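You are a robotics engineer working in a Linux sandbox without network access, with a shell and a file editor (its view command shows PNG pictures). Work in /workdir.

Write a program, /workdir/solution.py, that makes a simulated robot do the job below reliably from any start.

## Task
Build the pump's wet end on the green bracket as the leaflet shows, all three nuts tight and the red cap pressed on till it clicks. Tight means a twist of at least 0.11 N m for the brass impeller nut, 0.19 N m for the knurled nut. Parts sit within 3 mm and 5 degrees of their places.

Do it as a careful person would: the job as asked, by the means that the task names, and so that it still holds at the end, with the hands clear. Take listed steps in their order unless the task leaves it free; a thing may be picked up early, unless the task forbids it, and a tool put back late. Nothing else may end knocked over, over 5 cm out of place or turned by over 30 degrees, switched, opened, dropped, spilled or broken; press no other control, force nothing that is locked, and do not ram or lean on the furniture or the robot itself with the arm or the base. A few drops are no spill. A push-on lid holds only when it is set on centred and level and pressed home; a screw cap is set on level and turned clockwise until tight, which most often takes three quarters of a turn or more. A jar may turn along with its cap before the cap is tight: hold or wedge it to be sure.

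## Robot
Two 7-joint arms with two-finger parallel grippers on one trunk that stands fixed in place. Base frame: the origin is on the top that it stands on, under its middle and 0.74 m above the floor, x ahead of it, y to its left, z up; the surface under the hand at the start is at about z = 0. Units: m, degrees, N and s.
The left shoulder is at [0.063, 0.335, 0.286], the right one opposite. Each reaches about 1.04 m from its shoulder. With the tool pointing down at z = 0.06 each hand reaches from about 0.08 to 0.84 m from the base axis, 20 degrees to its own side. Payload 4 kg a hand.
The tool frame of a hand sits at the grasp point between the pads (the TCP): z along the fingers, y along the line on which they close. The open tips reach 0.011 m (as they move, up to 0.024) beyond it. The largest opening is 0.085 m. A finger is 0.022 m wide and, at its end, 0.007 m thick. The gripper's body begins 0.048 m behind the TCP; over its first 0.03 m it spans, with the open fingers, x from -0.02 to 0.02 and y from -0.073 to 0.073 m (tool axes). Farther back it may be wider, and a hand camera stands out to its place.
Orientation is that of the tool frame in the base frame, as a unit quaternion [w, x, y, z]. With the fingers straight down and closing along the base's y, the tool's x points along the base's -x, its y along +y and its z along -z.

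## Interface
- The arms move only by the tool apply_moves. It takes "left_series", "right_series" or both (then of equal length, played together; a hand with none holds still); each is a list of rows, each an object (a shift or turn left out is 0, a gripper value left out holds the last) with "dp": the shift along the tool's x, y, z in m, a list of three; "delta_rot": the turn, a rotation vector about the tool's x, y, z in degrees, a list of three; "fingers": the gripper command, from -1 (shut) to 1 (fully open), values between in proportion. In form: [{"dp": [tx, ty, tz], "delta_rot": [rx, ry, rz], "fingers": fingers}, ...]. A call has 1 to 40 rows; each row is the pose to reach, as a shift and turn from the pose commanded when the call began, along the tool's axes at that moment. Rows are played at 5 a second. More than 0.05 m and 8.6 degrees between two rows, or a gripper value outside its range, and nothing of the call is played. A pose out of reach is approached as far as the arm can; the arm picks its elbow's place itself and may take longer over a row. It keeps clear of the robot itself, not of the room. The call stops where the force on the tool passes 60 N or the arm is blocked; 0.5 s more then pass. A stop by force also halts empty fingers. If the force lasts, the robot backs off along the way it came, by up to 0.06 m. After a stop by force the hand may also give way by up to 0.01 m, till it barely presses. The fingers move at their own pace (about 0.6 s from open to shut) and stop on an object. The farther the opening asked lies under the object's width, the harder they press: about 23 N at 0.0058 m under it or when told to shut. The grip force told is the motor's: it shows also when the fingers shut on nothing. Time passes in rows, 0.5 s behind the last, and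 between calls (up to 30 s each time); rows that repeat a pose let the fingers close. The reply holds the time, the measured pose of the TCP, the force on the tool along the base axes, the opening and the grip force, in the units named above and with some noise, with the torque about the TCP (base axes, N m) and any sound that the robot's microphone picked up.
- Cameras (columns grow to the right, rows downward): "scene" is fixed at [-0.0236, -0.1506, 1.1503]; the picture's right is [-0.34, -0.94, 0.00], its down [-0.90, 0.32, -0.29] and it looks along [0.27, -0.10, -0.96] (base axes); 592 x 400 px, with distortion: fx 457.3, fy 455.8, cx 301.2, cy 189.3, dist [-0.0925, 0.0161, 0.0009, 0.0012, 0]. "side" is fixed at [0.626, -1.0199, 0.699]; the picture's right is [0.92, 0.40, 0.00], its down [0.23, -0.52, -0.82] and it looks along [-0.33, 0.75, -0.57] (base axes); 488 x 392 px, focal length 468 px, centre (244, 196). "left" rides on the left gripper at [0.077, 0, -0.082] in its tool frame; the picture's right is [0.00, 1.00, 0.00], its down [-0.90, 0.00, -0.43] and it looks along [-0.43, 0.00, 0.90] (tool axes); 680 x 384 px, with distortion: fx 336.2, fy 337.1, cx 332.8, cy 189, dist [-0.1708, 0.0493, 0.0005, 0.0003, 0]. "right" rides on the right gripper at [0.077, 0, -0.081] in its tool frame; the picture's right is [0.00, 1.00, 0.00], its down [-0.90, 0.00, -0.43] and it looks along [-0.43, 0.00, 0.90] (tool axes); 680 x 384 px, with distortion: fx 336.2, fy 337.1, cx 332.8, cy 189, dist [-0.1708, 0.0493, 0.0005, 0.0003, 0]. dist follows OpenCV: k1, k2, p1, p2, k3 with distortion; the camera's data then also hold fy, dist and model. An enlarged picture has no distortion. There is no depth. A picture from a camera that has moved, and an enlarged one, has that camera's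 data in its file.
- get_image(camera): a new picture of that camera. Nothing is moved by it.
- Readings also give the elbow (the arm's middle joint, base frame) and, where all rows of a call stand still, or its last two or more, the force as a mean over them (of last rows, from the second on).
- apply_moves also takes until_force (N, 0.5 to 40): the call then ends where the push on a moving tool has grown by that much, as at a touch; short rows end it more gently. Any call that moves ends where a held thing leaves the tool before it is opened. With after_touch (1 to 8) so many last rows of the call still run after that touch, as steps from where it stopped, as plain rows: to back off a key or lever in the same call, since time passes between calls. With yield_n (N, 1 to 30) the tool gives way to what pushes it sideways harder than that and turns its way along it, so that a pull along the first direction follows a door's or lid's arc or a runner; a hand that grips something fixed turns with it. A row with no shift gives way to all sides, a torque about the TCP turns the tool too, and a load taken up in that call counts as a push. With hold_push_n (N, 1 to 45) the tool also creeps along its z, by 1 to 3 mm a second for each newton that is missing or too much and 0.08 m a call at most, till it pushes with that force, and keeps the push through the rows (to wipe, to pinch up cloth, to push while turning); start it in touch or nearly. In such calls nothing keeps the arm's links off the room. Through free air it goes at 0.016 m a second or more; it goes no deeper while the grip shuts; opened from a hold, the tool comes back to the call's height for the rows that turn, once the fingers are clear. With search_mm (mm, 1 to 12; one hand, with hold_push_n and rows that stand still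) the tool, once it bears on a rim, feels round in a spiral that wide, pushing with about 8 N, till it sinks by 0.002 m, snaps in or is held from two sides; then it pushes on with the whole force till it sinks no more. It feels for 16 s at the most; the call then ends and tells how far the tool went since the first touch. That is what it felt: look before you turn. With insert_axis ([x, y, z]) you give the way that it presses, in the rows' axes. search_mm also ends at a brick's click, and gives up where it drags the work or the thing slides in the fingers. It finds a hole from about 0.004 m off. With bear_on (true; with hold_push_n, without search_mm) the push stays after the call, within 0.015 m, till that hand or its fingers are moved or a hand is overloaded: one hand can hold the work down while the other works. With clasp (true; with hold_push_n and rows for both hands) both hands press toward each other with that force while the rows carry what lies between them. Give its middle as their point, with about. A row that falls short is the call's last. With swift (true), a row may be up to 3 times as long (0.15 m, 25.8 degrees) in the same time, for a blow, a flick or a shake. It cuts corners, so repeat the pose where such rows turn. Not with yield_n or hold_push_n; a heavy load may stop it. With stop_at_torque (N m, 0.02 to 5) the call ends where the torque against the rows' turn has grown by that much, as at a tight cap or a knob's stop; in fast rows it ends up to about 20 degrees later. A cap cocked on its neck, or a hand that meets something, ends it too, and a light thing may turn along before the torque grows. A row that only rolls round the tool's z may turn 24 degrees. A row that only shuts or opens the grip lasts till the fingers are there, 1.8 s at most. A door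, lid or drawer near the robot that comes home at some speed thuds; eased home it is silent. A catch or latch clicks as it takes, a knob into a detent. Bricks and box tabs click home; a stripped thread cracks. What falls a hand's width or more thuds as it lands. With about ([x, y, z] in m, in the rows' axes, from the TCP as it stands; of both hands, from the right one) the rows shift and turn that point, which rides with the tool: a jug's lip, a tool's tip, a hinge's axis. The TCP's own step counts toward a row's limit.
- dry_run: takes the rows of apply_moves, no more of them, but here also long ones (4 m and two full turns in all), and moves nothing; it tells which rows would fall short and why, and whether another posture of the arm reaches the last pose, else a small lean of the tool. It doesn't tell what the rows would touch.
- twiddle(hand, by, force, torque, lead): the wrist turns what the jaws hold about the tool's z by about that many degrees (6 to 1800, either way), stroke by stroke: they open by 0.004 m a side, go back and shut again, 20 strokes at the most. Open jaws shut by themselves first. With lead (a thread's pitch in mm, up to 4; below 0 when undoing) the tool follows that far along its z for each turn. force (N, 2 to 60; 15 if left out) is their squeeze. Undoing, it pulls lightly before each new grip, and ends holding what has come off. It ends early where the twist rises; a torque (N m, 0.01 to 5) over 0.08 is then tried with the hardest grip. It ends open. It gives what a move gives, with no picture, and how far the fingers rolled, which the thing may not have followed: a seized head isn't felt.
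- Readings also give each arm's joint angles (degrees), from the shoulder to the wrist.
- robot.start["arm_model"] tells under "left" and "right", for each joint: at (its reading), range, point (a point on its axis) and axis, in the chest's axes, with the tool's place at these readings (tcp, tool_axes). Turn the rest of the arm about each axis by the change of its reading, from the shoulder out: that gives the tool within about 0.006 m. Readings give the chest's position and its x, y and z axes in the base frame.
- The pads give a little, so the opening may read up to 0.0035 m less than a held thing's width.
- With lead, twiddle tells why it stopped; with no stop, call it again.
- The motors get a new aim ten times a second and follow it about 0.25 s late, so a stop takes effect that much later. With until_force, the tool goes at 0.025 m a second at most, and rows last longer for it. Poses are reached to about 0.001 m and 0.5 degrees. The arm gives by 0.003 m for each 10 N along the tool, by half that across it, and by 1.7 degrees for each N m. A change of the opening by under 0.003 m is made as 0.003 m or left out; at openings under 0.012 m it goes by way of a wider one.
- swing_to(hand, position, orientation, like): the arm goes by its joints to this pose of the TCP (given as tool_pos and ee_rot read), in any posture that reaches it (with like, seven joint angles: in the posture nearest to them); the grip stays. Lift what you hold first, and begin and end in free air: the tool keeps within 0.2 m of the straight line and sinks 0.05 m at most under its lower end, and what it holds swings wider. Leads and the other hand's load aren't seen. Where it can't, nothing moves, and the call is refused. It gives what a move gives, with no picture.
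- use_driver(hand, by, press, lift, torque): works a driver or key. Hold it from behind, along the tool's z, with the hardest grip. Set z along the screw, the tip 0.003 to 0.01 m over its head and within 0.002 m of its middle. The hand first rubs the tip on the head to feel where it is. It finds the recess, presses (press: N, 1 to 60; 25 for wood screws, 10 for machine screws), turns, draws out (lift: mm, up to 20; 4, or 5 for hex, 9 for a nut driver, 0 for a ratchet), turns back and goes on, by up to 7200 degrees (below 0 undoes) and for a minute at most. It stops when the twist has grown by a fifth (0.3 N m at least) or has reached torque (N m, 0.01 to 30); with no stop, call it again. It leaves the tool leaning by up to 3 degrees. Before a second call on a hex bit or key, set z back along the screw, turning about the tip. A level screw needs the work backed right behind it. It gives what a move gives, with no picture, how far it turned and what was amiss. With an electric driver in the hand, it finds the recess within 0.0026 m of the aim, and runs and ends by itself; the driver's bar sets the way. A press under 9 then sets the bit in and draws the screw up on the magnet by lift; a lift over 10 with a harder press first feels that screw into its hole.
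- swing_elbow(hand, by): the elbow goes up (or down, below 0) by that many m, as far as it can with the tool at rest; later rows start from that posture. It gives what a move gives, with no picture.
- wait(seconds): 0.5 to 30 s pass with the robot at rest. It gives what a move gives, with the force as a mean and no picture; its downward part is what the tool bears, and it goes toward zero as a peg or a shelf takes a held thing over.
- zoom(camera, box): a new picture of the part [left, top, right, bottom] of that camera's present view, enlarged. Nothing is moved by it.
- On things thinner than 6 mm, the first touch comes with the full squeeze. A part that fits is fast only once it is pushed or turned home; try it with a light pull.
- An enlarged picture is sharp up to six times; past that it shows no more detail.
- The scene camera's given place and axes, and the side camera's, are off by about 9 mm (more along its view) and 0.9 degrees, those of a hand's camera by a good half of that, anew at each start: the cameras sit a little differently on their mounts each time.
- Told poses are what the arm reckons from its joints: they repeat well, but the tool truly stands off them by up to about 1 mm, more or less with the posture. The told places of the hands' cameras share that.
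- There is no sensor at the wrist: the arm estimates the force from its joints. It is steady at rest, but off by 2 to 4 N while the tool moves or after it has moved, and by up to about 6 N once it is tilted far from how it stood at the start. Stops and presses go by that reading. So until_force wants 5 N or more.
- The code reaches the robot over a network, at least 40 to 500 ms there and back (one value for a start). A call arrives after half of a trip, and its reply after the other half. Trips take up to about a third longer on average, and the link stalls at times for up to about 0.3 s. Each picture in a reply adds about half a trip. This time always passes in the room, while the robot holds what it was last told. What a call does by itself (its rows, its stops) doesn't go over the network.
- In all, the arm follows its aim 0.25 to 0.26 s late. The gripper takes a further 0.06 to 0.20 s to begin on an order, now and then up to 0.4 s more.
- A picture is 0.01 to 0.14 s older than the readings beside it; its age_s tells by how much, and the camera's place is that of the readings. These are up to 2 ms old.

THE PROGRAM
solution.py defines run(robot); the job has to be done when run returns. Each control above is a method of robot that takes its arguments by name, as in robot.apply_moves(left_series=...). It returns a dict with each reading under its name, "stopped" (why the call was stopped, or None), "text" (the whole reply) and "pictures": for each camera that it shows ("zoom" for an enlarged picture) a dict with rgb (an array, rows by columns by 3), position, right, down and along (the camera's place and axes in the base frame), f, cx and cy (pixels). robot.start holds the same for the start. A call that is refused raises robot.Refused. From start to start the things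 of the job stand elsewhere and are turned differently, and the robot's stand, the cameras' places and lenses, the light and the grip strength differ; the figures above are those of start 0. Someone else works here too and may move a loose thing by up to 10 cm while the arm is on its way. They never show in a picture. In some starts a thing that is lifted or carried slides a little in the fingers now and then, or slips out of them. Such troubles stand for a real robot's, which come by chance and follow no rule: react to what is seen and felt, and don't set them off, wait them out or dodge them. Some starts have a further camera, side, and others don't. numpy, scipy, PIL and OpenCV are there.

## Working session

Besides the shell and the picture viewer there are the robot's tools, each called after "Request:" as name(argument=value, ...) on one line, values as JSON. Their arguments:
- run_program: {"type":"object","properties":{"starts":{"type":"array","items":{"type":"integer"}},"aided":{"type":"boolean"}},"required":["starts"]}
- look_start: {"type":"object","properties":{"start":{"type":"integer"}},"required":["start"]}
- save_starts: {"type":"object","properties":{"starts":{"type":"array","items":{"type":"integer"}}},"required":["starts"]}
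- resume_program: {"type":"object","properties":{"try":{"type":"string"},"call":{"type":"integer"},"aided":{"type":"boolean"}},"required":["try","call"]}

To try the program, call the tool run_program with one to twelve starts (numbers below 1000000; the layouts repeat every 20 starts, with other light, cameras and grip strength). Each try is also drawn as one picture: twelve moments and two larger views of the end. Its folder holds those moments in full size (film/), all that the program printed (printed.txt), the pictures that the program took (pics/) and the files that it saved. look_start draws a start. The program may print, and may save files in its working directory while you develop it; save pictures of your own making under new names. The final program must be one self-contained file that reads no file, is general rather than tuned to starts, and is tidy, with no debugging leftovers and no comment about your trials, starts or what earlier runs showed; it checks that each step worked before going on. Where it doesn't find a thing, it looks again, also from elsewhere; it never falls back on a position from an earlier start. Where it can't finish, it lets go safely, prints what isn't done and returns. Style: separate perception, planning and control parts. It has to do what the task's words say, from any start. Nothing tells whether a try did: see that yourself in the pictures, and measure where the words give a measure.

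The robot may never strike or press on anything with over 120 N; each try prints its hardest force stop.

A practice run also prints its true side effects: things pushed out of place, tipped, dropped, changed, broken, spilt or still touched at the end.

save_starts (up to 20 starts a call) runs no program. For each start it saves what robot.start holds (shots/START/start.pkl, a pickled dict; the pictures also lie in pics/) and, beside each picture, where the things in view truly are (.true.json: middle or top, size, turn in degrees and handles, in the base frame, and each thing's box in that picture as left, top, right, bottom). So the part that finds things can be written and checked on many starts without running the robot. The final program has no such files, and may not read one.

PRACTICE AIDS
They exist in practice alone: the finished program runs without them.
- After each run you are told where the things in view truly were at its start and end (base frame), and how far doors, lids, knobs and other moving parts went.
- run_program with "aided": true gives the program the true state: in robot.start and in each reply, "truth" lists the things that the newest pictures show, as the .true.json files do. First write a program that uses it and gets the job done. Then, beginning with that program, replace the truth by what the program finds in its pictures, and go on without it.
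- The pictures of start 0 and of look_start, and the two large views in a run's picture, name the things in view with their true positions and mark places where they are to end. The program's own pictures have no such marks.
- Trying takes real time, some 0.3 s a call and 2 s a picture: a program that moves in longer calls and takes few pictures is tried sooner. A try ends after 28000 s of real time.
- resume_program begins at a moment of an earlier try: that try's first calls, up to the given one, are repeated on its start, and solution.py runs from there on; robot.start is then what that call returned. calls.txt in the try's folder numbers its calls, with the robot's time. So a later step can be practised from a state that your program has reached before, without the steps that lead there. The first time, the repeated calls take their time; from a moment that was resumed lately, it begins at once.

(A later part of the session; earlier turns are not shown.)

```bash
cd /workdir; cat src/f_hands.py src/g_crew.py
```

```text
# ======================================================================================
# Control: the hands
# ======================================================================================

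class Trouble(Exception):
    """A step did not work out."""


class Link:
    """The line to the robot, with its latest readings and the sounds that it has heard."""

    def __init__(self, robot):
        self.robot, self.readings, self.sounds = robot, robot.start, ""

    def call(self, name, **arguments):
        try:
            reply = getattr(self.robot, name)(**arguments)
        except self.robot.Refused as refusal:
            raise Trouble(f"the robot refused {name}: {refusal}") from refusal
        if "left_tool_pos" in reply:
            self.readings = reply
        self.sounds += str(reply.get("heard") or "")
        return reply

    def has_heard(self, *sounds):
        return any(sound in self.sounds for sound in sounds)


class Hand:
    """One arm with its gripper and its camera."""

    def __init__(self, link, side):
        self.link, self.side, self.arm = link, side, Arm(link.readings, side)
        picture = link.readings["pictures"][side]
        self.lens = Lens(picture)
        self.told_mount = self.pose.inverse() @ told_camera(picture)
        self.mount_error = Pose()
        self.bracket = None        # where this hand finds the bracket
        self.aim = self.pose       # the pose last commanded
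        self.opening = WIDEST      # the opening last commanded
        self.held = None           # a Thing, its pose in the tool frame
        self.grip = 0.0            # the opening at which it was taken

    def reading(self, name):
        return self.link.readings[f"{self.side}_{name}"]

    @property
    def pose(self):
        w, x, y, z = self.reading("ee_rot")
        return Pose(self.reading("tool_pos"), Rotation.from_quat([x, y, z, w]).as_matrix())

    @property
    def width(self):
        return self.reading("grip_width")

    @property
    def twist(self):
        """How far the elbow has wandered round from its place on top."""
        return abs(self.reading("joint angles")[2])

    @property
    def skeleton(self):
        return self.arm.skeleton(np.array(self.reading("elbow")), self.pose)

    @property
    def mount(self):
        return self.told_mount @ self.mount_error

    @property
    def body(self):
        """Points of the hand and of what it holds, in the tool frame."""
        if self.held:
            return np.vstack([hand_points(round(self.grip / MM)), self.held.pose.out(self.held.kind.hull)])
        return hand_points(round(max(self.opening, self.width) / MM))

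    @property
    def load(self):
        """The pose of what it holds."""
        return self.pose @ self.held.pose

    def rows(self, poses):
        steps = [self.aim.inverse() @ pose for pose in poses]
        fingers = float(np.clip(2 * self.opening / WIDEST - 1, -1, 1))
        return {f"{self.side}_series": [{"dp": step.p.tolist(), "delta_rot": rotvec_of(step.R).tolist(), "fingers": fingers}
                                        for step in steps]}

    def follow(self, poses, rest=0, **options):
        """Moves through the poses and rests for so many rows. Returns why it was stopped, or None."""
        poses, stopped = list(poses) + [poses[-1]] * rest, None
        while poses and not stopped:
            count = 1
            while count < min(40, len(poses)) and length(rotvec_of(self.aim.R.T @ poses[count].R)) < 165:
                count += 1
            stopped = self.link.call("apply_moves", **self.rows(poses[:count]), **options)["stopped"]
            self.aim, poses = poses[count - 1], poses[count:]
            if any("out of reach" in name for name in self.link.readings):
                stopped = stopped or "the arm fell short"
        if stopped or "hold_push_n" in options:
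            self.aim = self.pose
        if self.held and (self.width < self.grip / 2 or "left the tool" in str(stopped)):
            name, self.held = self.held.kind.name, None
            raise Trouble(f"the {name} left the fingers")
        return stopped

    def move(self, goal, rest=0):
        """A straight move through free air."""
        stopped = self.follow(straight(self.aim, goal), rest)
        if stopped:
            raise Trouble(stopped)

    def feel(self, goal, force, step=0.01):
        """A slow straight move that ends at a touch, with the aim on its line. Returns the touch's height, or None."""
        start, way = self.aim, goal.p - self.aim.p
        if not self.follow(straight(start, goal, step), rest=1, until_force=force):
            return None
        height = self.pose.p[2]
        self.follow([self.aim])
        self.aim = between(start, goal, (self.pose.p - start.p) @ way / max(way @ way, MM ** 2))
        return height

    def lower(self, goal, force, deep_enough, step=0.01):
        """Feels its way down toward the goal. Returns False if it is stopped twice at the same height, above deep_enough."""
        last = np.inf
        for _ in range(4):
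            height = self.feel(goal, force, step)
            if height is None or height < deep_enough:
                if height and self.pose.p[2] > height + 0.7 * MM:
                    self.move(self.aim.at_height(height + 0.3 * MM))
                return True
            if abs(height - last) < MM:
                break
            last = height
            self.move(goal.at_height(last + 3 * MM), rest=1)
        return False

    def feel_about(self):
        """Bears down on what it touches and feels round in a small spiral for the way in."""
        self.follow([self.aim], rest=2, hold_push_n=9, search_mm=2, insert_axis=(-UP @ self.aim.R).tolist())

    def settle(self, goal, within=0.35 * MM):
        """Goes to a pose and takes out what the arm misses it by. Short steps stick, so each new try takes a run-up."""
        self.move(goal, rest=2)
        for attempt in range(7):
            miss, askew = self.pose.p - goal.p, length(rotvec_of(goal.R.T @ self.pose.R)) > 0.7
            if length(miss[:2]) < within and abs(miss[2]) < MM and not askew:
                return
            self.aim = Pose(goal.p + miss * (1 if length(miss) > MM else 0.5), self.pose.R if askew else goal.R)
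            self.follow([goal.shifted(direction(140 * attempt) * 2.5 * MM + UP * MM), goal], rest=2)

    def set_opening(self, opening):
        self.opening = opening
        self.follow([self.aim], rest=1)

    def let_go(self):
        self.held = None
        self.set_opening(min(WIDEST, self.grip + 9 * MM))

    def swing(self, goal):
        """Goes by the joints to a pose high over everything, and into the posture with the elbow up."""
        x, y, z, w = Rotation.from_matrix(goal.R).as_quat()
        stopped = self.link.call("swing_to", hand=self.side, position=goal.p.tolist(), orientation=[w, x, y, z],
                                 like=self.arm.posture(goal).tolist())["stopped"]
        self.aim = self.pose if stopped else goal
        if stopped:
            raise Trouble(stopped)

    def can_follow(self, poses):
        """Whether the robot finds these poses in reach and clear of itself."""
        poses = poses[::-1][::len(poses) // 40 + 1][::-1]
        return "fall short" not in self.link.call("dry_run", **self.rows(poses))["text"]

    def roll(self, by):
        now = self.arm.polar(self.aim)
        stopped = self.follow(sweep(self.arm, [now, now + [0, 0, 0, by, 0]]), rest=1)
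        if stopped:
            raise Trouble(stopped)

    def twiddle(self, by, pitch, torque):
        """Turns the nut between the open fingers. Returns whether the twist rose to the torque.

        The hand first goes back by whole flats, so that its strokes keep to the middle of the wrist's range.
        """
        flats = round((180 + np.sign(by) * min(abs(by), 180) / 2 - self.arm.polar(self.aim)[3]) / 60)
        if flats:
            self.roll(60 * flats)
        stopped = self.link.call("twiddle", hand=self.side, by=float(by), force=15, torque=torque, lead=pitch)["stopped"]
        self.aim, self.opening = Pose.tool(self.pose.p, self.pose.yaw), self.width
        if stopped and "twist" not in stopped:
            raise Trouble(stopped)
        return bool(stopped)

    def view_of(self, picture):
        """A picture of this hand's camera, with the fingers marked as hiding what lies behind them."""
        camera = told_camera(picture) @ self.mount_error
        view = View(picture, camera, camera @ self.mount.inverse())
        for low, high in finger_boxes(self.width):
            view.cover(view.tool.out(box_points(np.minimum(low, high) - MM, np.maximum(low, high) + MM)))
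        return view

    def look(self, points=None):
        """A view of everything ahead, or an enlarged one of these points."""
        if points is None:
            return self.view_of(self.link.call("get_image", camera=self.side)["pictures"][self.side])
        pixels = self.lens.pixels((self.pose @ self.mount).into(points))
        return self.zoom(zoom_box(pixels, self.lens.size))

    def look_at(self, thing, margin=5 * MM):
        low, high = np.array([[-1, -1, 0], [1, 1, 0]]) * thing.kind.radius + [[0, 0, 0], [0, 0, thing.kind.height]]
        return self.look(thing.pose.out(box_points(low - margin, high + margin)))

    def zoom(self, box):
        return self.view_of(self.link.call("zoom", camera=self.side, box=box)["pictures"]["zoom"])


# ======================================================================================
# Control: getting about, and looking round the bench
# ======================================================================================

MOST_TWIST = 55


class Crew:
    """The two hands. One of them works while the other waits out of the way."""

    def __init__(self, robot):
        self.link = Link(robot)
        self.hands = {side: Hand(self.link, side) for side in SIDES}
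        self.arms = {side: hand.arm for side, hand in self.hands.items()}
        self.room = Room(self.arms.values())
        self.active = None

    def other(self, hand):
        return next(other for other in self.hands.values() if other is not hand)

    def go(self, hand, goal, rest=0):
        route = plan_route(hand.arm, self.room, hand.aim, goal, hand.body)
        stopped = hand.follow(route, rest) if route else "there is no clear way"
        if stopped:
            raise Trouble(stopped)

    def try_to_go(self, hand, goal, beyond=()):
        """Goes to the goal, and comes to rest there, if the robot can get there and to the poses beyond it."""
        route = plan_route(hand.arm, self.room, hand.aim, goal, hand.body if hand.held else hand_points(85))
        if not route or not hand.can_follow(route + list(beyond)):
            return False
        stopped = hand.follow(route, rest=4)
        if stopped:
            raise Trouble(stopped)
        return True

    def go_home(self, hand, most_twist=MOST_TWIST):
        """Takes a hand high over the bench, and there brings its elbow up again if it has wandered."""
        home = plan_home(hand.arm, self.room, hand.arm.polar(hand.aim)[3])
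        self.go(hand, home)
        if hand.twist > most_twist:
            hand.swing(home)

    def park(self, hand):
        self.go_home(hand)
        hand.swing(hand.arm.parking)
        self.active = None

    def park_both(self):
        """Gives each arm its place to wait and takes it there, the one that is in the other's way first."""
        waiting = sorted(self.hands.values(), key=lambda hand: length(hand.pose.p - self.room.bracket.p))
        for hand in waiting:
            hand.arm.parking = plan_parking(hand.arm, self.room, self.other(hand).arm)
        for _ in range(6):
            hand = waiting.pop(0)
            hand.arm.neighbour = self.other(hand).skeleton
            try:
                self.park(hand)
            except Trouble:
                waiting.append(hand)
            if not waiting:
                for hand in self.hands.values():
                    hand.arm.neighbour = self.other(hand).skeleton
                return
        raise Trouble("the arms cannot get out of each other's way")

    def engage(self, hand):
        """Makes this the working hand, with its elbow well up."""
        if self.active is not hand:
            if self.active:
                self.park(self.active)
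            hand.arm.neighbour = self.other(hand).skeleton
            hand.swing(plan_home(hand.arm, self.room))
            self.active = hand
        elif hand.twist > MOST_TWIST and not hand.held:
            self.go_home(hand)

    def travel(self, hand, goal, rest=0):
        self.engage(hand)
        self.go(hand, goal, rest)

    def turn_eye(self, hand, point, yaw, lean, distance):
        """Turns the hand's camera on a point, from about the side that is asked. Returns whether that could be done."""
        self.engage(hand)
        poses = plan_eyes(hand.arm, self.room, hand.mount, point, yaw, lean, distance)
        return any(self.try_to_go(hand, pose) for pose in islice(poses, 8))


class Scout:
    """Finds out where things are, and enters them in the room."""

    def __init__(self, crew):
        self.crew, self.room, self.hands = crew, crew.room, list(crew.hands.values())
        self.fixed_cameras = {name: Lens(picture) for name, picture in crew.link.readings["pictures"].items() if name not in SIDES}

    def fixed_view(self, camera, box=None):
        if box:
            picture = self.crew.link.call("zoom", camera=camera, box=box)["pictures"]["zoom"]
        else:
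            picture = self.crew.link.call("get_image", camera=camera)["pictures"][camera]
        return View(picture, told_camera(picture))

    def wide_views(self):
        return [self.fixed_view(camera) for camera in self.fixed_cameras] + [hand.look() for hand in self.hands]

    def map_bench(self):
        """Finds the bracket and the leaflet, and takes the arms out of the way."""
        self.room.bracket, views = self.seek_bracket()
        self.place_leaflet(views, self.room.bracket.nudged([0, 300, 0, 0, 0, 0]))
        self.crew.park_both()

    def seek_bracket(self):
        """Returns the bracket's pose and the views that were taken. Till it is found, the hands only draw back and turn."""
        for turn_by in (0, 0, 45, -45, 90, -90, None):
            views = self.wide_views()
            bracket = find_bracket(views[-2:]) or find_bracket(
                [self.fixed_view(camera, box) for camera, lens in self.fixed_cameras.items() for box in tile_boxes(lens.size)])
            if bracket:
                return bracket, views
            for hand in self.hands if turn_by is not None else ():
                now = hand.arm.polar(hand.aim)
                drawn_back = np.r_[min(now[0], 0.3), now[1], HOME_HEIGHT, now[3:]]
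                turned = np.r_[drawn_back[:3], 180 + turn_by, 0] if now[0] < 0.31 else drawn_back
                hand.follow(sweep(hand.arm, [now, drawn_back, turned]), rest=3)
        raise Trouble("the bracket is nowhere to be seen")

    def place_leaflet(self, views, near):
        leaflet, _ = fit_leaflet(views, near, 0.15, np.arange(-9, 10, 3))
        self.room.leaflet, _ = fit_leaflet(views, leaflet, 0.02, np.arange(-3, 4))

    def bracket_shape(self, bracket):
        return BRACKET.shape.among([(thing.kind.shape, bracket.inverse() @ thing.pose) for thing in self.room.built])

    def calibrate(self, hand):
        """Looks at the bracket from several sides, to learn how the hand's camera sits and where the bracket is."""
        if hand.bracket:
            return
        near, sightings, span = self.room.bracket, [], 0.04
        hand.opening = WIDEST
        for yaw, lean in ((180, 15), (115, -10), (245, -10), (180, -25), (140, 10), (220, 10), (90, 0), (270, 0)):
            if not self.crew.turn_eye(hand, near.out([0, 0, 0.06]), yaw, lean, 0.29):
                continue
            view = hand.look(near.out(box_points((-0.07 - span, -0.05 - span, 0), (0.07 + span, 0.05 + span, SHAFT_TOP))))
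            seen = fit_bracket_closely(view, self.bracket_shape(near), near, span)
            if seen.score > 0.45:
                sightings.append((view.camera, view.camera.inverse() @ seen.pose))
                near, span = Pose.upright(seen.pose.p * [1, 1, 0], seen.pose.yaw), 0.02
            answers = [solve_mount(chosen, near) for chosen in combinations(sightings, 4)]
            mount_error, bracket, miss = min(answers, key=lambda answer: answer[2], default=(None, None, np.inf))
            if miss < 0.5 * MM:
                first = not any(other.bracket for other in self.hands)
                hand.mount_error, hand.bracket, self.room.bracket = mount_error, bracket, bracket
                if first:
                    self.check_leaflet(hand)
                return
        raise Trouble(f"the {hand.side} camera's views of the bracket do not agree")

    def check_leaflet(self, hand):
        """Looks at the leaflet with a camera that is known to be true."""
        leaflet = self.room.leaflet
        yaw = (leaflet.yaw + 90 - heading(leaflet.p - hand.arm.shoulder)) % 360
        if self.crew.turn_eye(hand, leaflet.out([0, -0.07, 0.04]), np.clip(yaw, 110, 250), 0, 0.45):
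            self.place_leaflet([hand.look()], leaflet)

    def mask(self, view):
        """Marks what hides the bench in a view."""
        profile = (LEAFLET_FOOT * 1.06, -LEAFLET_FOOT, LEAFLET_FOOT + LEAFLET_RISE * [1, 1, 1.03])
        corners = [point + [sign * 0.51 * LEAFLET_SIZE[0], 0, 0] for sign in (1, -1) for point in profile]
        view.cover(self.room.leaflet.out(np.vstack([np.linspace(a, b, 12) for a, b in product(corners, corners)])))
        view.cover(self.room.bracket.out(box_points(-PLATE_SIZE * [0.5, 0.5, 0], PLATE_SIZE * [0.5, 0.5, 1])))
        for thing in self.room.built:
            view.cover(thing.pose.out(thing.kind.hull))
        return view

    def missing(self, kind):
        """How many parts of a kind are neither built in nor known to be on the bench."""
        return self.room.unbuilt(kind) - len(self.room.known(kind))

    def identify(self, hand, guesses):
        """Takes an enlarged look at a place; returns the part that stands there, or None."""
        largest = max(guesses, key=lambda guess: guess.kind.radius)
        span = 12 * MM if any(guess.kind in self.room.upset for guess in guesses) else 4 * MM
        return recognise(self.mask(hand.look_at(largest, span + 4 * MM)), guesses, span, self.room.possible())

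    def scan(self, hand, views):
        """Enters the parts that these views of the hand's camera show."""
        guesses = []
        for top, kind in product([TopView(self.mask(view)) for view in views], filter(self.room.unbuilt, PARTS)):
            guesses += top.candidates(kind, 0.28 if kind.faint else 0.45)
            if kind in self.room.upset and self.missing(kind) > 0:
                guesses += top.lumps(kind)
        guesses.sort(key=lambda guess: -guess.score)
        for sign, known in self.room.cartons.items():
            self.room.cartons[sign] = free_of_cartons(views, self.room.leaflet, sign, known)
        while guesses:
            place = guesses[0].pose.p
            here = [guess for guess in guesses if length(guess.pose.p - place) < 12 * MM]
            guesses = [guess for guess in guesses if guess not in here]
            on_free_bench = self.room.gaps(place[None] + UP * 0.005, self.room.robot)[0] > -0.02
            is_new = all(length(thing.pose.p - place) > min(thing.kind.radius, 0.022) + 0.008 for thing in self.room.known())
            thing = self.identify(hand, here) if on_free_bench and is_new else None
            if thing:
                self.enter(thing)

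    def enter(self, thing):
        """Adds a part to the room. If that makes one too many, the nearest of the others has been moved there."""
        distance = lambda other: length(other.pose.p - thing.pose.p)
        self.room.loose = [other for other in self.room.loose if other.is_sure or distance(other) > 0.02]
        others = self.room.known(thing.kind.part)
        if thing.is_sure and others and self.missing(thing.kind.part) <= 0:
            self.room.loose.remove(min(others, key=distance))
        self.room.loose.append(thing)

    def survey(self, kinds, around, height, looks):
        """Looks over the bench, outward from a place, until no part of these kinds is missing."""
        cells = self.room.free_cells()
        worth = np.exp(-np.linalg.norm(cells - around * [1, 1, 0], axis=1) / 0.15)
        for _ in range(looks):
            if not any(self.missing(kind) > 0 for kind in kinds):
                return
            hands = sorted(self.hands, key=lambda hand: hand is not self.crew.active)
            hand, pose = plan_lookout(hands, self.room, cells, worth, height)
            if hand is None:
                return
            self.calibrate(hand)
            hand.opening = WIDEST
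            self.crew.engage(hand)
            eye = (pose @ hand.mount).p
            near = np.linalg.norm((cells - eye)[:, :2], axis=1) < eye[2]
            worth[near] *= 0.7
            if self.crew.try_to_go(hand, pose):
                views = [hand.zoom(box) for box in tile_boxes(hand.lens.size)]
                self.scan(hand, views)
                patches = cells[:, None] + ring_points(0.025, 0.01, 6)
                shown = np.any([view.shows(view.pixels(patches)).all(1) for view in views], axis=0)
                worth[near & shown & self.room.in_sight(eye, cells)] *= 0.02
```

```bash
cd /workdir; cat src/h_job.py
```

```text
# ======================================================================================
# Control: fetching the parts
# ======================================================================================

class Picker:
    """Takes parts from the bench."""

    def __init__(self, crew, scout):
        self.crew, self.scout, self.room = crew, scout, crew.room

    def fetch(self, kind):
        """Returns a hand that holds a part of this kind as it is to be fitted; till then, it is set down and taken anew."""
        if self.scout.missing(kind) > 0:
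            self.search(kind)
        things = self.room.known(kind) or [thing for thing in self.room.loose if thing.kind.part is kind]
        for _ in range(4):
            if self.pick_up(things).suits:
                return self.crew.active
            things = [self.set_down(self.crew.active)]
        raise Trouble("it cannot be taken as it has to be fitted")

    def search(self, kind):
        """Looks for a part round the working hand, and failing that, takes stock of the whole bench anew."""
        self.room.upset.add(kind)
        self.scout.survey([kind], self.crew.active.pose.p, 0.3, 3)
        if not any(thing.kind.part is kind for thing in self.room.loose):
            self.crew.go_home(self.crew.active)
            self.room.loose.clear()
            self.scout.survey(PARTS, self.room.bracket.p, 0.34, 14)

    def approach(self, things):
        """Brings a hand over one of the things, for the best grasp that the robot can make."""
        at_hand = self.crew.active.side if self.crew.active else None
        grasps = [grasp for thing in things for grasp in plan_grasps(self.crew.arms, self.room, thing, at_hand)]
        for grasp in sorted(grasps, key=lambda grasp: grasp.cost)[:40]:
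            hand = self.crew.hands[grasp.side]
            self.scout.calibrate(hand)
            self.crew.engage(hand)
            hand.opening = grasp.opening
            if self.crew.try_to_go(hand, grasp.hover, [grasp.pose]):
                return hand, grasp
        self.room.loose = [thing for thing in self.room.loose if thing not in things]
        raise Trouble("none is to be seen within reach")

    def spot(self, hand, grasp, span, possible):
        """Looks at the part that is about to be taken. Returns the grasp, set right by what is seen."""
        thing, kind = grasp.thing, grasp.thing.kind
        seen = recognise(hand.look_at(thing, span + 2 * MM), [thing], span, possible)
        self.room.loose = [other for other in self.room.loose if other is not thing]
        if seen:
            self.scout.enter(seen)
        if not seen or seen.kind is not kind or kind.lies and abs(wrap(seen.pose.yaw - thing.pose.yaw)) > 25:
            raise Trouble("it is no longer as it was")
        yaw = grasp.yaw + (wrap(seen.pose.yaw - grasp.yaw, 60) if kind.flats or kind.lies else 0)
        return replace(grasp, thing=seen, yaw=yaw)

    def pick_up(self, things):
        hand, grasp = self.approach(things)
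        kind = grasp.thing.kind
        grasp = self.spot(hand, grasp, 8 * MM, self.room.possible())
        self.scout.scan(hand, [hand.look()])
        if self.room.clearance(grasp.pose.out(hand.body), grasp.thing) < -MM:
            raise Trouble("something stands in the way")
        hand.settle(grasp.pose.shifted(UP * (kind.height - kind.grip_level + 0.006)), within=0.7 * MM)
        if kind in PARTS:
            grasp = self.spot(hand, grasp, 3 * MM, [kind])
        if not hand.lower(grasp.pose, 8, grasp.pose.p[2] + MM):
            raise Trouble("the fingers met something")
        hand.move(hand.aim, rest=1)
        thing = self.spot(hand, grasp, 2 * MM, [kind]).thing if kind in PARTS else grasp.thing
        hand.set_opening(0)
        self.room.loose = [other for other in self.room.loose if other is not thing]
        if abs(hand.width - kind.grip_width) > 4 * MM:
            hand.set_opening(grasp.opening)
            raise Trouble("the fingers missed it")
        hand.held, hand.grip = Thing(kind.part, hand.pose.inverse() @ thing.pose @ kind.attitude), hand.width
        hand.held.pose.p[1] = 0
        hand.move(grasp.hover)
        return grasp

    def set_down(self, hand, leans=None):
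        """Leaves the held part in a free place, upright if the hand can lean that far."""
        leans = leans or [lean for _, lean in plan_righting(hand.held.pose)]
        if leans[0] > 25:
            self.crew.go_home(hand, 25)
        goals = (goal for lean in leans for goal in islice(plan_set_downs(hand.arm, self.room, hand.held, hand.body, lean), 25))
        goal = next((goal for goal in goals if self.crew.try_to_go(hand, goal.shifted(UP * 0.02), [goal])), None)
        if goal is None:
            raise Trouble("there is no free place to set it down")
        hand.lower(goal.shifted(-UP * 2 * MM), 6, goal.p[2] + 2 * MM, step=0.005)
        thing = at_rest(hand.held.kind, hand.load)
        hand.let_go()
        self.room.loose.append(thing)
        hand.move(hand.aim.shifted(UP * HOVER))
        return thing


# ======================================================================================
# Control: fitting the parts
# ======================================================================================

OVER_THE_WORK = 0.18        # the height of a hand that looks at the work
LOWEST_TURNING_TIPS = 0.128  # lower than this, fingers that turn a knurled nut would meet the cover's inlet


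class Fitter:
    """Puts parts on the bracket and makes them fast."""

    def __init__(self, crew, scout):
        self.crew, self.scout, self.room = crew, scout, crew.room

    def check_load(self, hand):
        """Looks how the part lies in the fingers."""
        seen = fit_held(hand.look_at(Thing(hand.held.kind, hand.load), 8 * MM), hand.held)
        if seen.score < (0.25 if seen.kind.faint else 0.35):
            raise Trouble("it does not lie in the fingers as it should")
        hand.held = seen
        if hand.load.tilt > (4 if seen.kind in NUTS else 9):
            raise Trouble("it lies askew in the fingers")

    def line_up(self, hand, step):
        """Holds the part just over its shaft or stud. Returns its seat, as measured from there, and the tool's yaw."""
        seat = hand.bracket @ step.seat
        yaw = plan_fitting_yaw(hand.arm, hand.held, seat, hand.bracket)
        self.crew.travel(hand, tool_over(hand.held, seat.at_height(step.entry + 0.015), yaw), rest=4)
        self.check_load(hand)
        view = hand.look(hand.bracket.out(box_points((-0.07, -0.05, 0), (0.07, 0.05, SHAFT_TOP))))
        view.cover(hand.load.out(step.kind.hull))
        seat = refit_bracket(view, self.scout.bracket_shape(hand.bracket), hand.bracket) @ step.seat
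        hand.settle(tool_over(hand.held, seat.at_height(step.entry + 0.004), yaw))
        return seat, yaw

    def put_on(self, hand, step):
        """Lowers the held part onto its shaft or stud and leaves it there."""
        for _ in range(3):
            seat, yaw = self.line_up(hand, step)
            way = self.start_nut if step.pitch else self.nest if step.kind in CASINGS else self.slide_on
            if way(hand, step, seat, yaw):
                return
            hand.move(hand.aim.shifted(UP * (step.entry + 0.015 - hand.load.p[2])))
        raise Trouble("it does not go down")

    def slide_on(self, hand, step, seat, yaw):
        """Lowers the part as far as the shaft lets the hand go, and lets it go there. Returns whether it went down."""
        goal = tool_over(hand.held, seat.shifted(-UP * 1.5 * MM), yaw)
        goal = goal.at_height(max(goal.p[2], SHAFT_TOP - PALM_BEHIND_TCP + 1.5 * MM))
        deep_enough = tool_over(hand.held, seat.at_height(step.entry - MM), yaw).p[2] if step.kind is CAP else goal.p[2] + 3.5 * MM
        if not hand.lower(goal, 10, deep_enough):
            hand.feel_about()
            if not hand.lower(hand.pose.at_height(goal.p[2]), 10, deep_enough):
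                return False
        hand.let_go()
        return True

    def nest(self, hand, step, seat, yaw):
        """Sets a casing over its spigot and lets it go there. Returns whether it went down."""
        seated = tool_over(hand.held, seat, yaw)
        over = seated.shifted(UP * 6 * MM)
        if not hand.lower(over, 10, over.p[2] + MM):
            return False
        hand.settle(over)
        deep_enough = seated.p[2] + 1.3 * MM
        if not hand.lower(seated.shifted(-UP * 2 * MM), 8, deep_enough, step=0.004):
            hand.feel_about()
            if hand.pose.p[2] > deep_enough:
                return False
        print('  nested', (hand.pose.p - seated.p) * 1e3)
        hand.let_go()
        return True

    def start_nut(self, hand, step, seat, yaw):
        """Presses the nut on its thread and gives it half a turn. Returns whether it went onto the thread."""
        deep_enough = tool_over(hand.held, seat.at_height(step.entry - 2.2 * MM), yaw).p[2]
        if not hand.lower(tool_over(hand.held, seat, yaw), 7, deep_enough, step=0.004):
            return False
        axis = Pose(hand.aim.out(hand.held.pose.p))
        hand.follow([axis.nudged([0, 0, 0, 0, 0, -by]) @ axis.inverse() @ hand.aim for by in range(8, 161, 8)], hold_push_n=5)
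        print('  started', (hand.load.p - seat.p) * 1e3)
        if hand.pose.p[2] > deep_enough:
            return False
        hand.let_go()
        return True

    def rise(self, hand):
        hand.move(hand.aim.at_height(max(OVER_THE_WORK, hand.aim.p[2] + 0.02)), rest=4)

    def go_over(self, hand, step):
        """Brings the empty hand to where it looks down on a seat."""
        seat = hand.bracket @ step.seat
        nothing = Thing(step.kind, Pose.tool([0, 0, 0], 0).inverse())
        yaw = plan_fitting_yaw(hand.arm, nothing, seat, hand.bracket)
        hand.opening = min(WIDEST, step.kind.grip_width + 12 * MM)
        self.crew.travel(hand, Pose.tool(seat.at_height(max(OVER_THE_WORK, seat.p[2] + 0.06)).p, yaw), rest=4)

    def examine(self, hand, step):
        """The part as it is seen on or over its seat, or None."""
        seat = hand.bracket @ step.seat
        others = [thing for thing in self.room.built if length(thing.pose.p - seat.p) > MM or thing.kind is not step.kind]
        view = hand.look_at(Thing(step.kind, seat), 0.012)
        seen = fit_seated(view, step.kind, seat, others)
        return seen if is_borne_out(view, seen, 0.16) else None

    def reach_for_nut(self, hand, step):
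        """Sets the open fingers round a nut that is on its thread. Returns how far it stands over its seat."""
        hand.move(hand.aim, rest=2)
        nut = self.examine(hand, step)
        if nut is None:
            raise Trouble("it is not on its thread")
        seat = hand.bracket @ step.seat
        gap = nut.pose.p[2] - seat.p[2]
        yaw = hand.pose.yaw + (wrap(nut.pose.yaw - hand.pose.yaw, 60) if step.kind.flats else 0)
        goal = Grasp(Thing(step.kind, seat.at_height(nut.pose.p[2])), hand.side, yaw, 0).pose
        if step.kind is KNURLED_NUT:
            lowest = LOWEST_TURNING_TIPS + tip_reach(step.kind.grip_width) + np.clip(gap, 0, 2.5 * MM)
            goal = goal.at_height(max(goal.p[2], lowest))
        if hand.pose.p[2] > goal.p[2] + 4 * MM:
            hand.move(goal.at_height(hand.aim.p[2]))
            if not hand.lower(goal, 8, goal.p[2] + 2 * MM):
                raise Trouble("the fingers met something")
        hand.settle(goal, within=0.6 * MM)
        return gap

    def run_down(self, hand, step):
        """Turns a nut of the cover down till it nearly bears; any farther, and alone, it would tip the cover."""
        for _ in range(6):
            by = 360 * (self.reach_for_nut(hand, step) - 0.6 * MM) / (step.pitch * MM)
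            if by < 90 or hand.twiddle(min(by, 900), step.pitch, 1.15 * step.torque) or by <= 900:
                return
        raise Trouble("it does not run down")

    def tighten(self, hand, step):
        """Turns a nut till it twice withstands more twist than it has to."""
        for _ in range(7):
            by = 360 * self.reach_for_nut(hand, step) / (step.pitch * MM)
            if hand.twiddle(np.clip(by + 360, 360, 900), step.pitch, 1.15 * step.torque):
                if any(hand.twiddle(60, step.pitch, factor * step.torque) for factor in (1.7, 1.15)):
                    return
        raise Trouble("it does not get tight")

    def clamp_cover(self):
        """Tightens the cover's nuts. If one gets tight too high up, the other has tipped the cover and is eased off."""
        hand = self.crew.active
        for step, other in (COVER_NUTS[::-1], COVER_NUTS):
            self.go_over(hand, step)
            self.tighten(hand, step)
            self.rise(hand)
            nut = self.examine(hand, step)
            if nut and nut.pose.p[2] > step.seat.p[2] + 2 * MM:
                self.go_over(hand, other)
                self.reach_for_nut(hand, other)
                hand.twiddle(-400, -other.pitch, 5 * other.torque)
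                raise Trouble("the cover is not level")

    def press_home(self, hand, step):
        """Presses the cap down with the nearly shut fingers, till it clicks."""
        seat = hand.bracket @ step.seat
        over = Pose.tool(seat.at_height(step.entry + CAP.height + 0.006 + tip_reach(0)).p, hand.pose.yaw)
        hand.move(over)
        hand.set_opening(0.016)
        for _ in range(3):
            hand.feel(over.shifted(-UP * 0.036), 38, step=0.002)
            hand.move(over)
            if hand.link.has_heard("snap", "click"):
                hand.set_opening(WIDEST)
                return
        raise Trouble("it does not click")


# ======================================================================================
# Control: the job
# ======================================================================================

ATTEMPTS = 12


class Job:
    """Goes through the steps of the leaflet."""

    def __init__(self, robot):
        self.crew = Crew(robot)
        self.scout, self.room = Scout(self.crew), self.crew.room
        self.picker, self.fitter = Picker(self.crew, self.scout), Fitter(self.crew, self.scout)
        self.offered = False  # whether the part in hand may have been left on its seat

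    def persist(self, name, action):
        """Tries an action till it works, getting clear after each failure."""
        for _ in range(ATTEMPTS):
            try:
                return action()
            except Trouble as trouble:
                print(f"Trouble with the {name}: {trouble}.")
                self.get_clear()
        raise Trouble(f"the {name} could not be managed")

    def get_clear(self):
        """Lifts the working hand away from what it was at, and sets down what it holds."""
        hand = self.crew.active
        if hand:
            with suppress(Trouble):
                if not hand.held and hand.opening < 0.02:
                    hand.set_opening(0.03)
                hand.follow(straight(hand.aim, hand.aim.at_height(max(hand.aim.p[2] + 0.02, 0.2))))
                if hand.held:
                    self.picker.set_down(hand)
                    self.offered = False

    def prepare(self):
        self.scout.map_bench()
        self.persist("survey", lambda: self.scout.survey(PARTS, self.room.bracket.p, HOME_HEIGHT, 8))

    def do(self, step):
        self.offered = False
        self.persist(step.kind.name, partial(self.fit, step))
        if step is COVER_NUTS[-1]:
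            self.persist("knurled nuts", self.fitter.clamp_cover)

    def fit(self, step):
        """Gets a part onto its seat, unless an earlier attempt has left it there, and makes it fast."""
        hand, fitter = self.crew.active, self.fitter
        if self.offered:
            fitter.go_over(hand, step)
        if not (self.offered and fitter.examine(hand, step)):
            self.offered = False
            hand = self.picker.fetch(step.kind)
            self.offered, self.crew.link.sounds = True, ""
            fitter.put_on(hand, step)
        if step.kind is CAP:
            fitter.press_home(hand, step)
        elif step.kind is BRASS_NUT:
            fitter.tighten(hand, step)
        elif step.kind is KNURLED_NUT:
            fitter.run_down(hand, step)
        fitter.rise(hand)
        fitter.examine(hand, step)
        self.room.built.append(Thing(step.kind, hand.bracket @ step.seat))

    def stand_clear(self):
        self.get_clear()
        if self.crew.active:
            with suppress(Trouble):
                self.crew.go_home(self.crew.active)


def run(robot):
    job, left = Job(robot), list(STEPS)
    try:
        job.prepare()
        while left:
            job.do(left[0])
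            left.pop(0)
    except Trouble as trouble:
        print(f"Stopping: {trouble}.")
    job.stand_clear()
    print("Not done: " + ", ".join(step.kind.name for step in left) + "." if left else "The wet end is built.")
```

```bash
cd /workdir; cat dev/foot.py dev/dbg.py tmp/drop.py tmp/d.py dev/ov.py dev/tr.sh dev/build.sh dev/ed.py; ls runs | tail -12; cat tmp/t.py tmp/t3.py
```

```text
import sys, os
VERBOSE = True
_call = Link.call
def call(self, name, **a):
    t = time.time()
    r = _call(self, name, **a); self.count = getattr(self, 'count', 0) + 1
    if r.get('truth'): globals()['TRUTH'] = r['truth']
    if name in ('zoom', 'get_image', 'wait'): return r
    if name == 'dry_run':
        if 'short' in r['text']: print(f'  #{self.count} dry', r['text'][:200])
        return r
    s = a.get('hand') or [k for k in a if k.endswith('_series')][0][:-7]
    o = {k: (round(v, 2) if isinstance(v, float) else v) for k, v in a.items() if not k.endswith('_series') and k not in ('hand', 'position', 'orientation', 'like')}
    w, x, y, z = r[s+'_ee_rot']; P = Pose(r[s+'_tool_pos'], Rotation.from_quat([x, y, z, w]).as_matrix())
    e = {k: (v[:110] if isinstance(v, str) else v) for k, v in extra(r).items()}
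    e.update({k: v for k, v in r.items() if 'out of reach' in k})
    e = {k: v for k, v in e.items() if 'joints allow' not in k}
    print(f"  #{self.count} t={r['time']} {name[:5]} {s[0]} n={len(a.get(s+'_series', []))} {o or ''} p={(P.p*1e3).round(1).tolist()} yaw={wrap(P.yaw):.1f} F={r[s+'_force']} w={r[s+'_grip_width']*1e3:.1f} q={np.round(r[s+'_joint angles']).astype(int).tolist()} {e or ''}")
    return r
Link.call = call
def show(t): return 'None' if t is None else f"{t.kind.name}{round(t.kind.attitude.tilt) or ''} {(t.pose.p*1e3).round(1).tolist()} yaw={wrap(t.pose.yaw):.1f} tilt={min(t.pose.tilt,180-t.pose.tilt):.1f} s={t.score:.2f}"
def P2(p): return (p.p, p.R)
def wrapf(name, after):
    f = globals()[name]
    def g(*a, **k):
        r = f(*a, **k); after(r, *a, **k); return r
    globals()[name] = g
def a_rec(r, view, guesses, *a, **k):
    print('  recognise', [(g.kind.name[:5], round(g.score, 2)) for g in guesses[:2]], (guesses[0].pose.p[:2]*1e3).round().tolist(), '->', show(r), true_near(r.kind, r.pose) if r else true_near(guesses[0].kind, guesses[0].pose))
    pack('rec', view, guesses=[(g.kind.name, P2(g.pose), g.score) for g in guesses], **(dict(kind=r.kind.name, lie=round(r.kind.attitude.tilt), pose=P2(r.pose), score=r.score) if r else {}))
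wrapf('recognise', a_rec)
TRUTH = None
def true_near(kind, pose):
    T = TRUTH['things'] if isinstance(TRUTH, dict) else TRUTH or []
    mid = pose.out([0, 0, kind.height / 2])
    T = [t for t in T if {'seal chamber': 'chamber', 'inlet cover': 'cover'}.get(kind.name, kind.name.split()[0]) in t['name']]
    if not T: return ''
    t = min(T, key=lambda t: length(np.array(t['centre']) - mid))
    return f" | true-est {((np.array(t['centre']) - mid)*1e3).round(1).tolist()} tilt {t.get('tilt')}"
def a_held(r, view, thing):
    print('  held', show(r), 'was', (thing.pose.p*1e3).round(1).tolist(), round(wrap(thing.pose.yaw), 1), true_near(r.kind, view.tool @ r.pose)); pack('held', view, kind=r.kind.name, pose=P2(view.tool @ r.pose), score=r.score, before=P2(thing.pose))
wrapf('fit_held', a_held)
def a_seat(r, view, kind, seat, others):
    print('  seated', show(r), 'off', ((r.pose.p-seat.p)*1e3).round(1).tolist(), true_near(kind, r.pose)); pack('seated', view, kind=r.kind.name, pose=P2(r.pose), score=r.score, seat=P2(seat), others=[(o.kind.name, P2(o.pose)) for o in others])
wrapf('fit_seated', a_seat)
def a_cal(r, view, shape, near, span):
    print('  cal', show(r)); pack('cal', view, kind='bracket', pose=P2(r.pose), score=r.score, near=P2(near))
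wrapf('fit_bracket_closely', a_cal)
def a_refit(r, view, shape, known):
    print('  refit', ((r.p-known.p)*1e3).round(2).tolist(), round(wrap(r.yaw-known.yaw), 2), round(match_score([view], shape, r), 2)); pack('refit', view, kind='bracket', pose=P2(r), known=P2(known))
wrapf('refit_bracket', a_refit)
wrapf('solve_mount', lambda r, *a: print('  mount', r[0].p*1e3, rotvec_of(r[0].R), 'bracket', r[1].p*1e3, round(wrap(r[1].yaw), 2), 'miss', round(r[2]*1e3, 2)))
def a_fb(r, views):
    print('  find_bracket', None if r is None else (r.p*1e3, round(wrap(r.yaw), 1)))
    for v in views: pack('fb', v)
wrapf('find_bracket', a_fb)
def a_leaf(r, views, near, span, turns):
    print('  leaflet', r[0].p*1e3, round(wrap(r[0].yaw), 1), round(r[1], 2))
    if span > .1:
        for v in views: pack('leaf', v, near=P2(near))
wrapf('fit_leaflet', a_leaf)
_scan = Scout.scan
def scan(self, hand, views):
    for v in views: pack('scan', v, leaflet=P2(self.room.leaflet), bracket=P2(self.room.bracket))
    t = time.time(); _scan(self, hand, views)
    print('  scan', len(views), round(time.time()-t, 1), 's; missing', {k.name: self.missing(k) for k in PARTS if self.missing(k)})
Scout.scan = scan
_do = Job.do
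def do(self, step):
    print(f'=== step {STEPS.index(step)} {step.kind.name} call {self.crew.link.count} real {time.time()-T0:.0f}')
    snapshot(self, STEPS.index(step))
    _do(self, step)
Job.do = do
def snapshot(job, i):
    r = job.room; th = lambda L: [(t.kind.name, P2(t.pose), t.score) for t in L]
    pickle.dump(dict(i=i, count=job.crew.link.count, bracket=P2(r.bracket), leaflet=P2(r.leaflet), cartons=dict(r.cartons), loose=th(r.loose), built=th(r.built), active=job.crew.active and job.crew.active.side,
        hands={s: dict(lens=h.lens.__dict__, told_mount=P2(h.told_mount), mount_error=P2(h.mount_error), bracket=h.bracket and P2(h.bracket), aim=P2(h.aim), opening=h.opening, parking=P2(h.arm.parking)) for s, h in job.crew.hands.items()}), open(f'state{i}.pkl', 'wb'))
_run = run
T0 = time.time()
RESUME = globals().get('RESUME')
_print = print
TRACE = open('trace.txt', 'w')
def print(*a, **k):
    _print(*a, file=TRACE, flush=True)
    if a and isinstance(a[0], str) and not a[0].startswith(('  ', '===')): _print(*a)
def resumed(robot):
    S = pickle.load(open(RESUME, 'rb')); K = {k.name: k for k in PARTS}
    pics = {c: robot.get_image(camera=c)['pictures'][c] for c in ('left', 'right', 'scene')}
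    robot.start = {**robot.start, **robot.wait(seconds=0.5), 'pictures': pics}
    def prepare(job):
        r = job.room; r.bracket, r.leaflet = Pose(*S['bracket']), Pose(*S['leaflet']); job.crew.link.count = S['count'] + 4; r.cartons.update(S.get('cartons', {}))
        r.loose[:] = [Thing(K[n], Pose(*p), *s) for n, p, *s in S['loose']]; r.built[:] = [Thing(K[n], Pose(*p)) for n, p, *s in S['built']]
        for s, h in job.crew.hands.items():
            d = S['hands'][s]; h.told_mount, h.mount_error, h.aim, h.opening = Pose(*d['told_mount']), Pose(*d['mount_error']), Pose(*d['aim']), d['opening']
            h.bracket = d['bracket'] and Pose(*d['bracket'])
        for s, h in job.crew.hands.items():
            o = job.crew.other(h); h.arm.parking = Pose(*S['hands'][s]['parking']) if 'parking' in S['hands'][s] else plan_parking(h.arm, r, o.arm)
        for s, h in job.crew.hands.items():
            o = job.crew.other(h).arm; h.arm.neighbour = o.skeleton(o.elbow(o.posture(o.parking)), o.parking)
        job.crew.active = S['active'] and job.crew.hands[S['active']]
    Job.prepare = prepare
    do1 = Job.do
    Job.do = lambda self, step: do1(self, step) if STEPS.index(step) >= S['i'] else None
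def run(robot):
    global T0; T0 = time.time()
    try:
        if RESUME: resumed(robot)
        _run(robot)
    except Exception: _print(traceback.format_exc()[-900:]); print('  ' + traceback.format_exc())
    print('real', round(time.time()-T0), 'cpu', round(time.process_time())); save()

# ---- dev only ----
import pickle, time, traceback
np.set_printoptions(legacy='1.25', suppress=True, precision=2, linewidth=200)
LOG = []
def overlay(view, shape, pose, im=None, col=(0, 0, 255)):
    if im is None:
        im = view.rgb[:, :, ::-1].copy()
        cs, _ = cv2.findContours(1 - view.clear, cv2.RETR_LIST, cv2.CHAIN_APPROX_SIMPLE); cv2.drawContours(im, cs, -1, (255, 128, 0), 1)
    if shape is not None:
        _, px, n = view.edges(shape, pose)
        for p in px: cv2.circle(im, (int(p[0] * 16), int(p[1] * 16)), 14, col, -1, cv2.LINE_AA, 4)
    return im
def short(h):
    r = h.link.readings; s = h.side
    return f"t={r['time']} p={h.pose.p*1e3} yaw={h.pose.yaw:.1f} F={r[s+'_force']} Tz={r[s+'_ft_torque'][2]} w={h.width} gf={r[s+'_grip_force']} q={np.round(r[s+'_joint angles']).astype(int).tolist()}"
def extra(reply):
    return {k: v for k, v in reply.items() if not k.startswith(('left_', 'right_', 'chest')) and k not in ('text', 'pictures', 'truth', 'time', 'arm_model') and v is not None}
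def pack(tag, view, **more):
    l = view.lens
    LOG.append(dict(tag=tag, rgb=view.rgb, focal=l.focal, centre=l.centre, bend=l.bend, camera=(view.camera.p, view.camera.R),
                    tool=(view.tool.p, view.tool.R) if view.tool else None, clear=np.packbits(view.clear), **more))
def save():
    pickle.dump(LOG, open('log.pkl', 'wb'))
# dev only: practise the recovery by letting go of chosen parts on the way
DROPS = dict(globals().get('DROPS') or {})
_line_up = Fitter.line_up
_rng = np.random.default_rng(int(time.time()))
def line_up(self, hand, step):
    i = STEPS.index(step)
    if i in DROPS:
        share = DROPS.pop(i); seat = hand.bracket @ step.seat
        goal = tool_over(hand.held, seat.at_height(step.entry + 0.015), plan_fitting_yaw(hand.arm, hand.held, seat, hand.bracket))
        route = plan_route(hand.arm, self.room, hand.aim, goal, hand.body)
        n = min(len(route) - 1, int(len(route) * share))
        while n > 0 and length(rotvec_of(hand.aim.R.T @ route[n].R)) > 160 or n > 36: n -= 1
        poses = route[:n + 3]
        rows = hand.rows(poses)
        for row in rows[hand.side + '_series'][n:]: row['fingers'] = float(min(1, 2 * (hand.grip + .004) / WIDEST - 1))
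        hand.link.call('apply_moves', **rows); hand.aim = hand.pose; hand.held = None; hand.opening = hand.width
        _print('DROPPED', step.kind.name, (hand.pose.p * 1e3).round(), 'from bracket', round(length((hand.pose.p - hand.bracket.p)[:2]) * 1e3))
        raise Trouble('it left the fingers')
    return _line_up(self, hand, step)
Fitter.line_up = line_up
DROPS={0:.3,1:.3,3:.4,4:.2,8:.3,10:.2,11:.4,12:.3}
import glob,pickle,sys
src='\n\n'.join(open(f).read() for f in sorted(glob.glob('/workdir/src/[a-z]_*.py')))
exec(compile(src,'solution','exec'))
np.set_printoptions(legacy='1.25',suppress=True,precision=2,linewidth=170)
def overlay(view,shape,pose,im=None,col=(0,0,255),mask=True):
    if im is None:
        im=view.rgb[:,:,::-1].copy()
        if mask:
            cs,_=cv2.findContours(1-view.clear,cv2.RETR_LIST,cv2.CHAIN_APPROX_SIMPLE); cv2.drawContours(im,cs,-1,(255,128,0),1)
    if shape is not None:
        _,px,n=view.edges(shape,pose)
        for p in px: cv2.circle(im,(int(p[0]*16),int(p[1]*16)),14,col,-1,cv2.LINE_AA,4)
    return im
def sheet(I,name='tmp/a.png',cols=3,size=(680,384),crop=None):
    I=[cv2.resize(i,size,interpolation=cv2.INTER_AREA) if i.shape[1::-1]!=size else i for i in I]
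    if crop: I=[i[:,crop[0]:crop[1]] for i in I]
    while len(I)%cols: I.append(np.zeros_like(I[0]))
    cv2.imwrite('/workdir/'+name,np.vstack([np.hstack(I[i:i+cols]) for i in range(0,len(I),cols)]))
def unpack(e):
    v=View({'rgb':e['rgb'],'f':e['focal'][0],'fy':e['focal'][1],'cx':e['centre'][0]+.5,'cy':e['centre'][1]+.5,'dist':e['bend']},Pose(*e['camera']),Pose(*e['tool']) if e['tool'] else None)
    v.clear=np.unpackbits(e['clear'])[:v.clear.size].reshape(v.clear.shape).copy(); return v
def load(run):
    return pickle.load(open(glob.glob(f'/workdir/runs/{run:03d}_*/log.pkl')[0],'rb'))
KINDS={k.name:k for k in [*PARTS,BRACKET]}
def label(im,t):
    im=im.copy(); cv2.putText(im,t,(125,16),0,.5,(0,0,0),3); cv2.putText(im,t,(125,16),0,.5,(0,255,255),1); return im
def loadall(run):
    out=[]
    for f in sorted(glob.glob(f'/workdir/runs/{run:03d}_*/log.pkl')):
        for e in pickle.load(open(f,'rb')): e['start']=int(f.split('start')[1].split('/')[0]); out.append(e)
    return out
def crop(v,pose,kind,size=150,im=None):
    px=v.pixels(pose.out(kind.hull)); c=(px.min(0)+px.max(0))/2; h=(px.max(0)-px.min(0)).max()*.65
    M=np.array([[2*h/size,0,c[0]-h],[0,2*h/size,c[1]-h]])
    return cv2.warpAffine(v.rgb[:,:,::-1].copy() if im is None else im,M,(size,size),flags=cv2.INTER_LINEAR|cv2.WARP_INVERSE_MAP)
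def tag(im,t,y=12):
    cv2.putText(im,t,(2,y),0,.4,(0,0,0),3); cv2.putText(im,t,(2,y),0,.4,(0,255,255),1); return im
#!/bin/bash
# usage: tr.sh run_folder from_regex [lines] [width]
sed -n "/$2/,\$p" /workdir/runs/$1/trace.txt | sed "s/ q=\[[^]]*\]//; s/'stopped': 'stopped in row [0-9]* ([a-z]* hand): the force on the tool changed by as much as was asked[^']*'/TOUCH/; s/'stopped in row [0-9]* ([a-z]* hand)': '[^']*'//; s/'force': 15, //; s/ F=\[[^,]*,[^,]*, / Fz=/; s/ n=[0-9]*//; s/'stopped': 'the twist at the wrist rose to the torque asked for'/TWIST/; s/'until_force': /uf/; s/'fingers rolled'/roll/; s/ t=[0-9.]*//; s/ apply//" | cut -c1-${4:-200} | head -${3:-60}
#!/bin/bash
# usage: build.sh [dev footer files...]
cd /workdir
python - "$@" <<'P'
import glob,sys
parts=[open(f).read().strip('\n') for f in sorted(glob.glob('src/[a-z]_*.py'))+sys.argv[1:]]
open('solution.py','w').write('\n\n\n'.join(parts)+'\n')
P
python -m py_compile solution.py && wc -l solution.py
import glob
def _path(k): return k if '/' in k else glob.glob(f'/workdir/src/{k}_*.py')[0]
def sub(path, old, new, count=1):
    path=_path(path); s=open(path).read()
    assert old in s, (path, old[:70])
    open(path,'w').write(s.replace(old,new,count))
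def cut(path, start, end, new):
    path=_path(path); s=open(path).read(); i=s.index(start); j=s.index(end,i) if end else len(s)
    open(path,'w').write(s[:i]+new+s[j:])
021_start46
021_start47
021_start48
022_start47
023_start42
024_start42
025_start42
025_start43
026_start50
026_start51
026_start52
026_start53
exec(open('/workdir/dev/ov.py').read()); import time
L=[e for e in loadall(25)+loadall(24) if e['tag']=='tip' and e['truth']]
I=[]; rng=np.random.default_rng(0)
for i,e in enumerate(L):
    v=unpack(e); k=KINDS[e['kind']]; t=e['truth']; c=np.array(t['centre'])*[1,1,0]
    t0=time.time()
    r=recognise(v,[Thing(k,Pose.upright(c+np.r_[rng.uniform(-5e-3,5e-3,2),0],rng.uniform(0,360)))],(12 if k is not COVER else 25)*MM,[x for x in PARTS+TIPPED if x.part is k or x in PARTS[PARTS.index(k):]])
    if not r or r.kind.part is not k or abs(r.kind.attitude.tilt-t['tilt'])>5 or k in NUTS or k is CHAMBER: print(i,e['kind'][:8],t['tilt'],'->',r and (r.kind.name[:8],round(r.kind.attitude.tilt),round(r.score,2),shows_mark(v,r),((r.pose.p-c)*1e3).round().tolist(),round(wrap(r.pose.yaw-Pose(*e['pose']).yaw))),round(time.time()-t0,1))
    im=overlay(v,r.kind.shape if r else None,r.pose if r else None)
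    I.append(tag(cv2.resize(im[:,148:532],(160,160),interpolation=cv2.INTER_AREA),f"{i}"))
sheet(I,cols=10,size=(160,160))
exec(open('/workdir/dev/ov.py').read()); import collections
C=collections.Counter(); I=[]
for e in loadall(21)+loadall(17):
    if e['tag']!='rec' or 'kind' not in e: continue
    k=KINDS[e['kind']]; v=unpack(e); p=Pose(*e['pose'])
    r=recognise(v,[Thing(k,p)],4*MM,[x for x in PARTS+TIPPED if x.part is k])
    C[k.name, r and round(r.kind.attitude.tilt)]+=1
    if r and r.kind is not k:
        I.append(tag(tag(crop(v,p,k,160,overlay(v,r.kind.shape,r.pose)),f"{e['start']} {k.name[:6]} {round(r.kind.attitude.tilt)}"),f"{e['score']:.2f} {r.score:.2f}",26))
print(sorted(C.items(),key=str)); sheet(I[:60],'tmp/b.png',cols=10,size=(160,160))
```

```bash
cd /workdir; for s in 52; do grep -v '^\s*$' runs/026_start$s/printed.txt | cut -c1-200 | head -80; done; ls runs/026_start52 | head -30
```

```text
DROPPED ceramic seal ring [310. 173. 162.] from bracket 130
Trouble with the ceramic seal ring: it left the fingers.
DROPPED spring seal [234. -84. 143.] from bracket 138
Trouble with the spring seal: it left the fingers.
Trouble with the seal chamber: the seal chamber left the fingers.
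Trouble with the impeller: it is no longer as it was.
DROPPED impeller [308. 118. 187.] from bracket 78
Trouble with the impeller: it left the fingers.
Trouble with the impeller: the impeller left the fingers.
DROPPED diffuser ring [ 161. -118.  220.] from bracket 199
Trouble with the diffuser ring: it left the fingers.
Trouble with the diffuser ring: the diffuser ring left the fingers.
Trouble with the diffuser ring: it does not go down.
Trouble with the diffuser ring: it does not go down.
Trouble with the diffuser ring: it does not go down.
Trouble with the diffuser ring: the diffuser ring left the fingers.
Trouble with the diffuser ring: the diffuser ring left the fingers.
Trouble with the diffuser ring: it does not go down.
Trouble with the diffuser ring: it is no longer as it was.
Trouble with the diffuser ring: none is to be seen within reach.
Trouble with the diffuser ring: none is to be seen within reach.
Trouble with the diffuser ring: none is to be seen within reach.
Trouble with the diffuser ring: none is to be seen within reach.
Trouble with the diffuser ring: none is to be seen within reach.
Trouble with the diffuser ring: none is to be seen within reach.
Trouble with the diffuser ring: none is to be seen within reach.
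Trouble with the diffuser ring: none is to be seen within reach.
Trouble with the diffuser ring: none is to be seen within reach.
Trouble with the diffuser ring: none is to be seen within reach.
Trouble with the diffuser ring: none is to be seen within reach.
Stopping: the diffuser ring could not be managed.
Not done: diffuser ring, impeller, brass nut, inlet cover, knurled nut, knurled nut, red cap.
real 1330 cpu 219
calls.txt
film
film.png
log.pkl
pics
printed.txt
solution.py
state0.pkl
state1.pkl
state2.pkl
state3.pkl
state4.pkl
state5.pkl
state6.pkl
trace.txt
```

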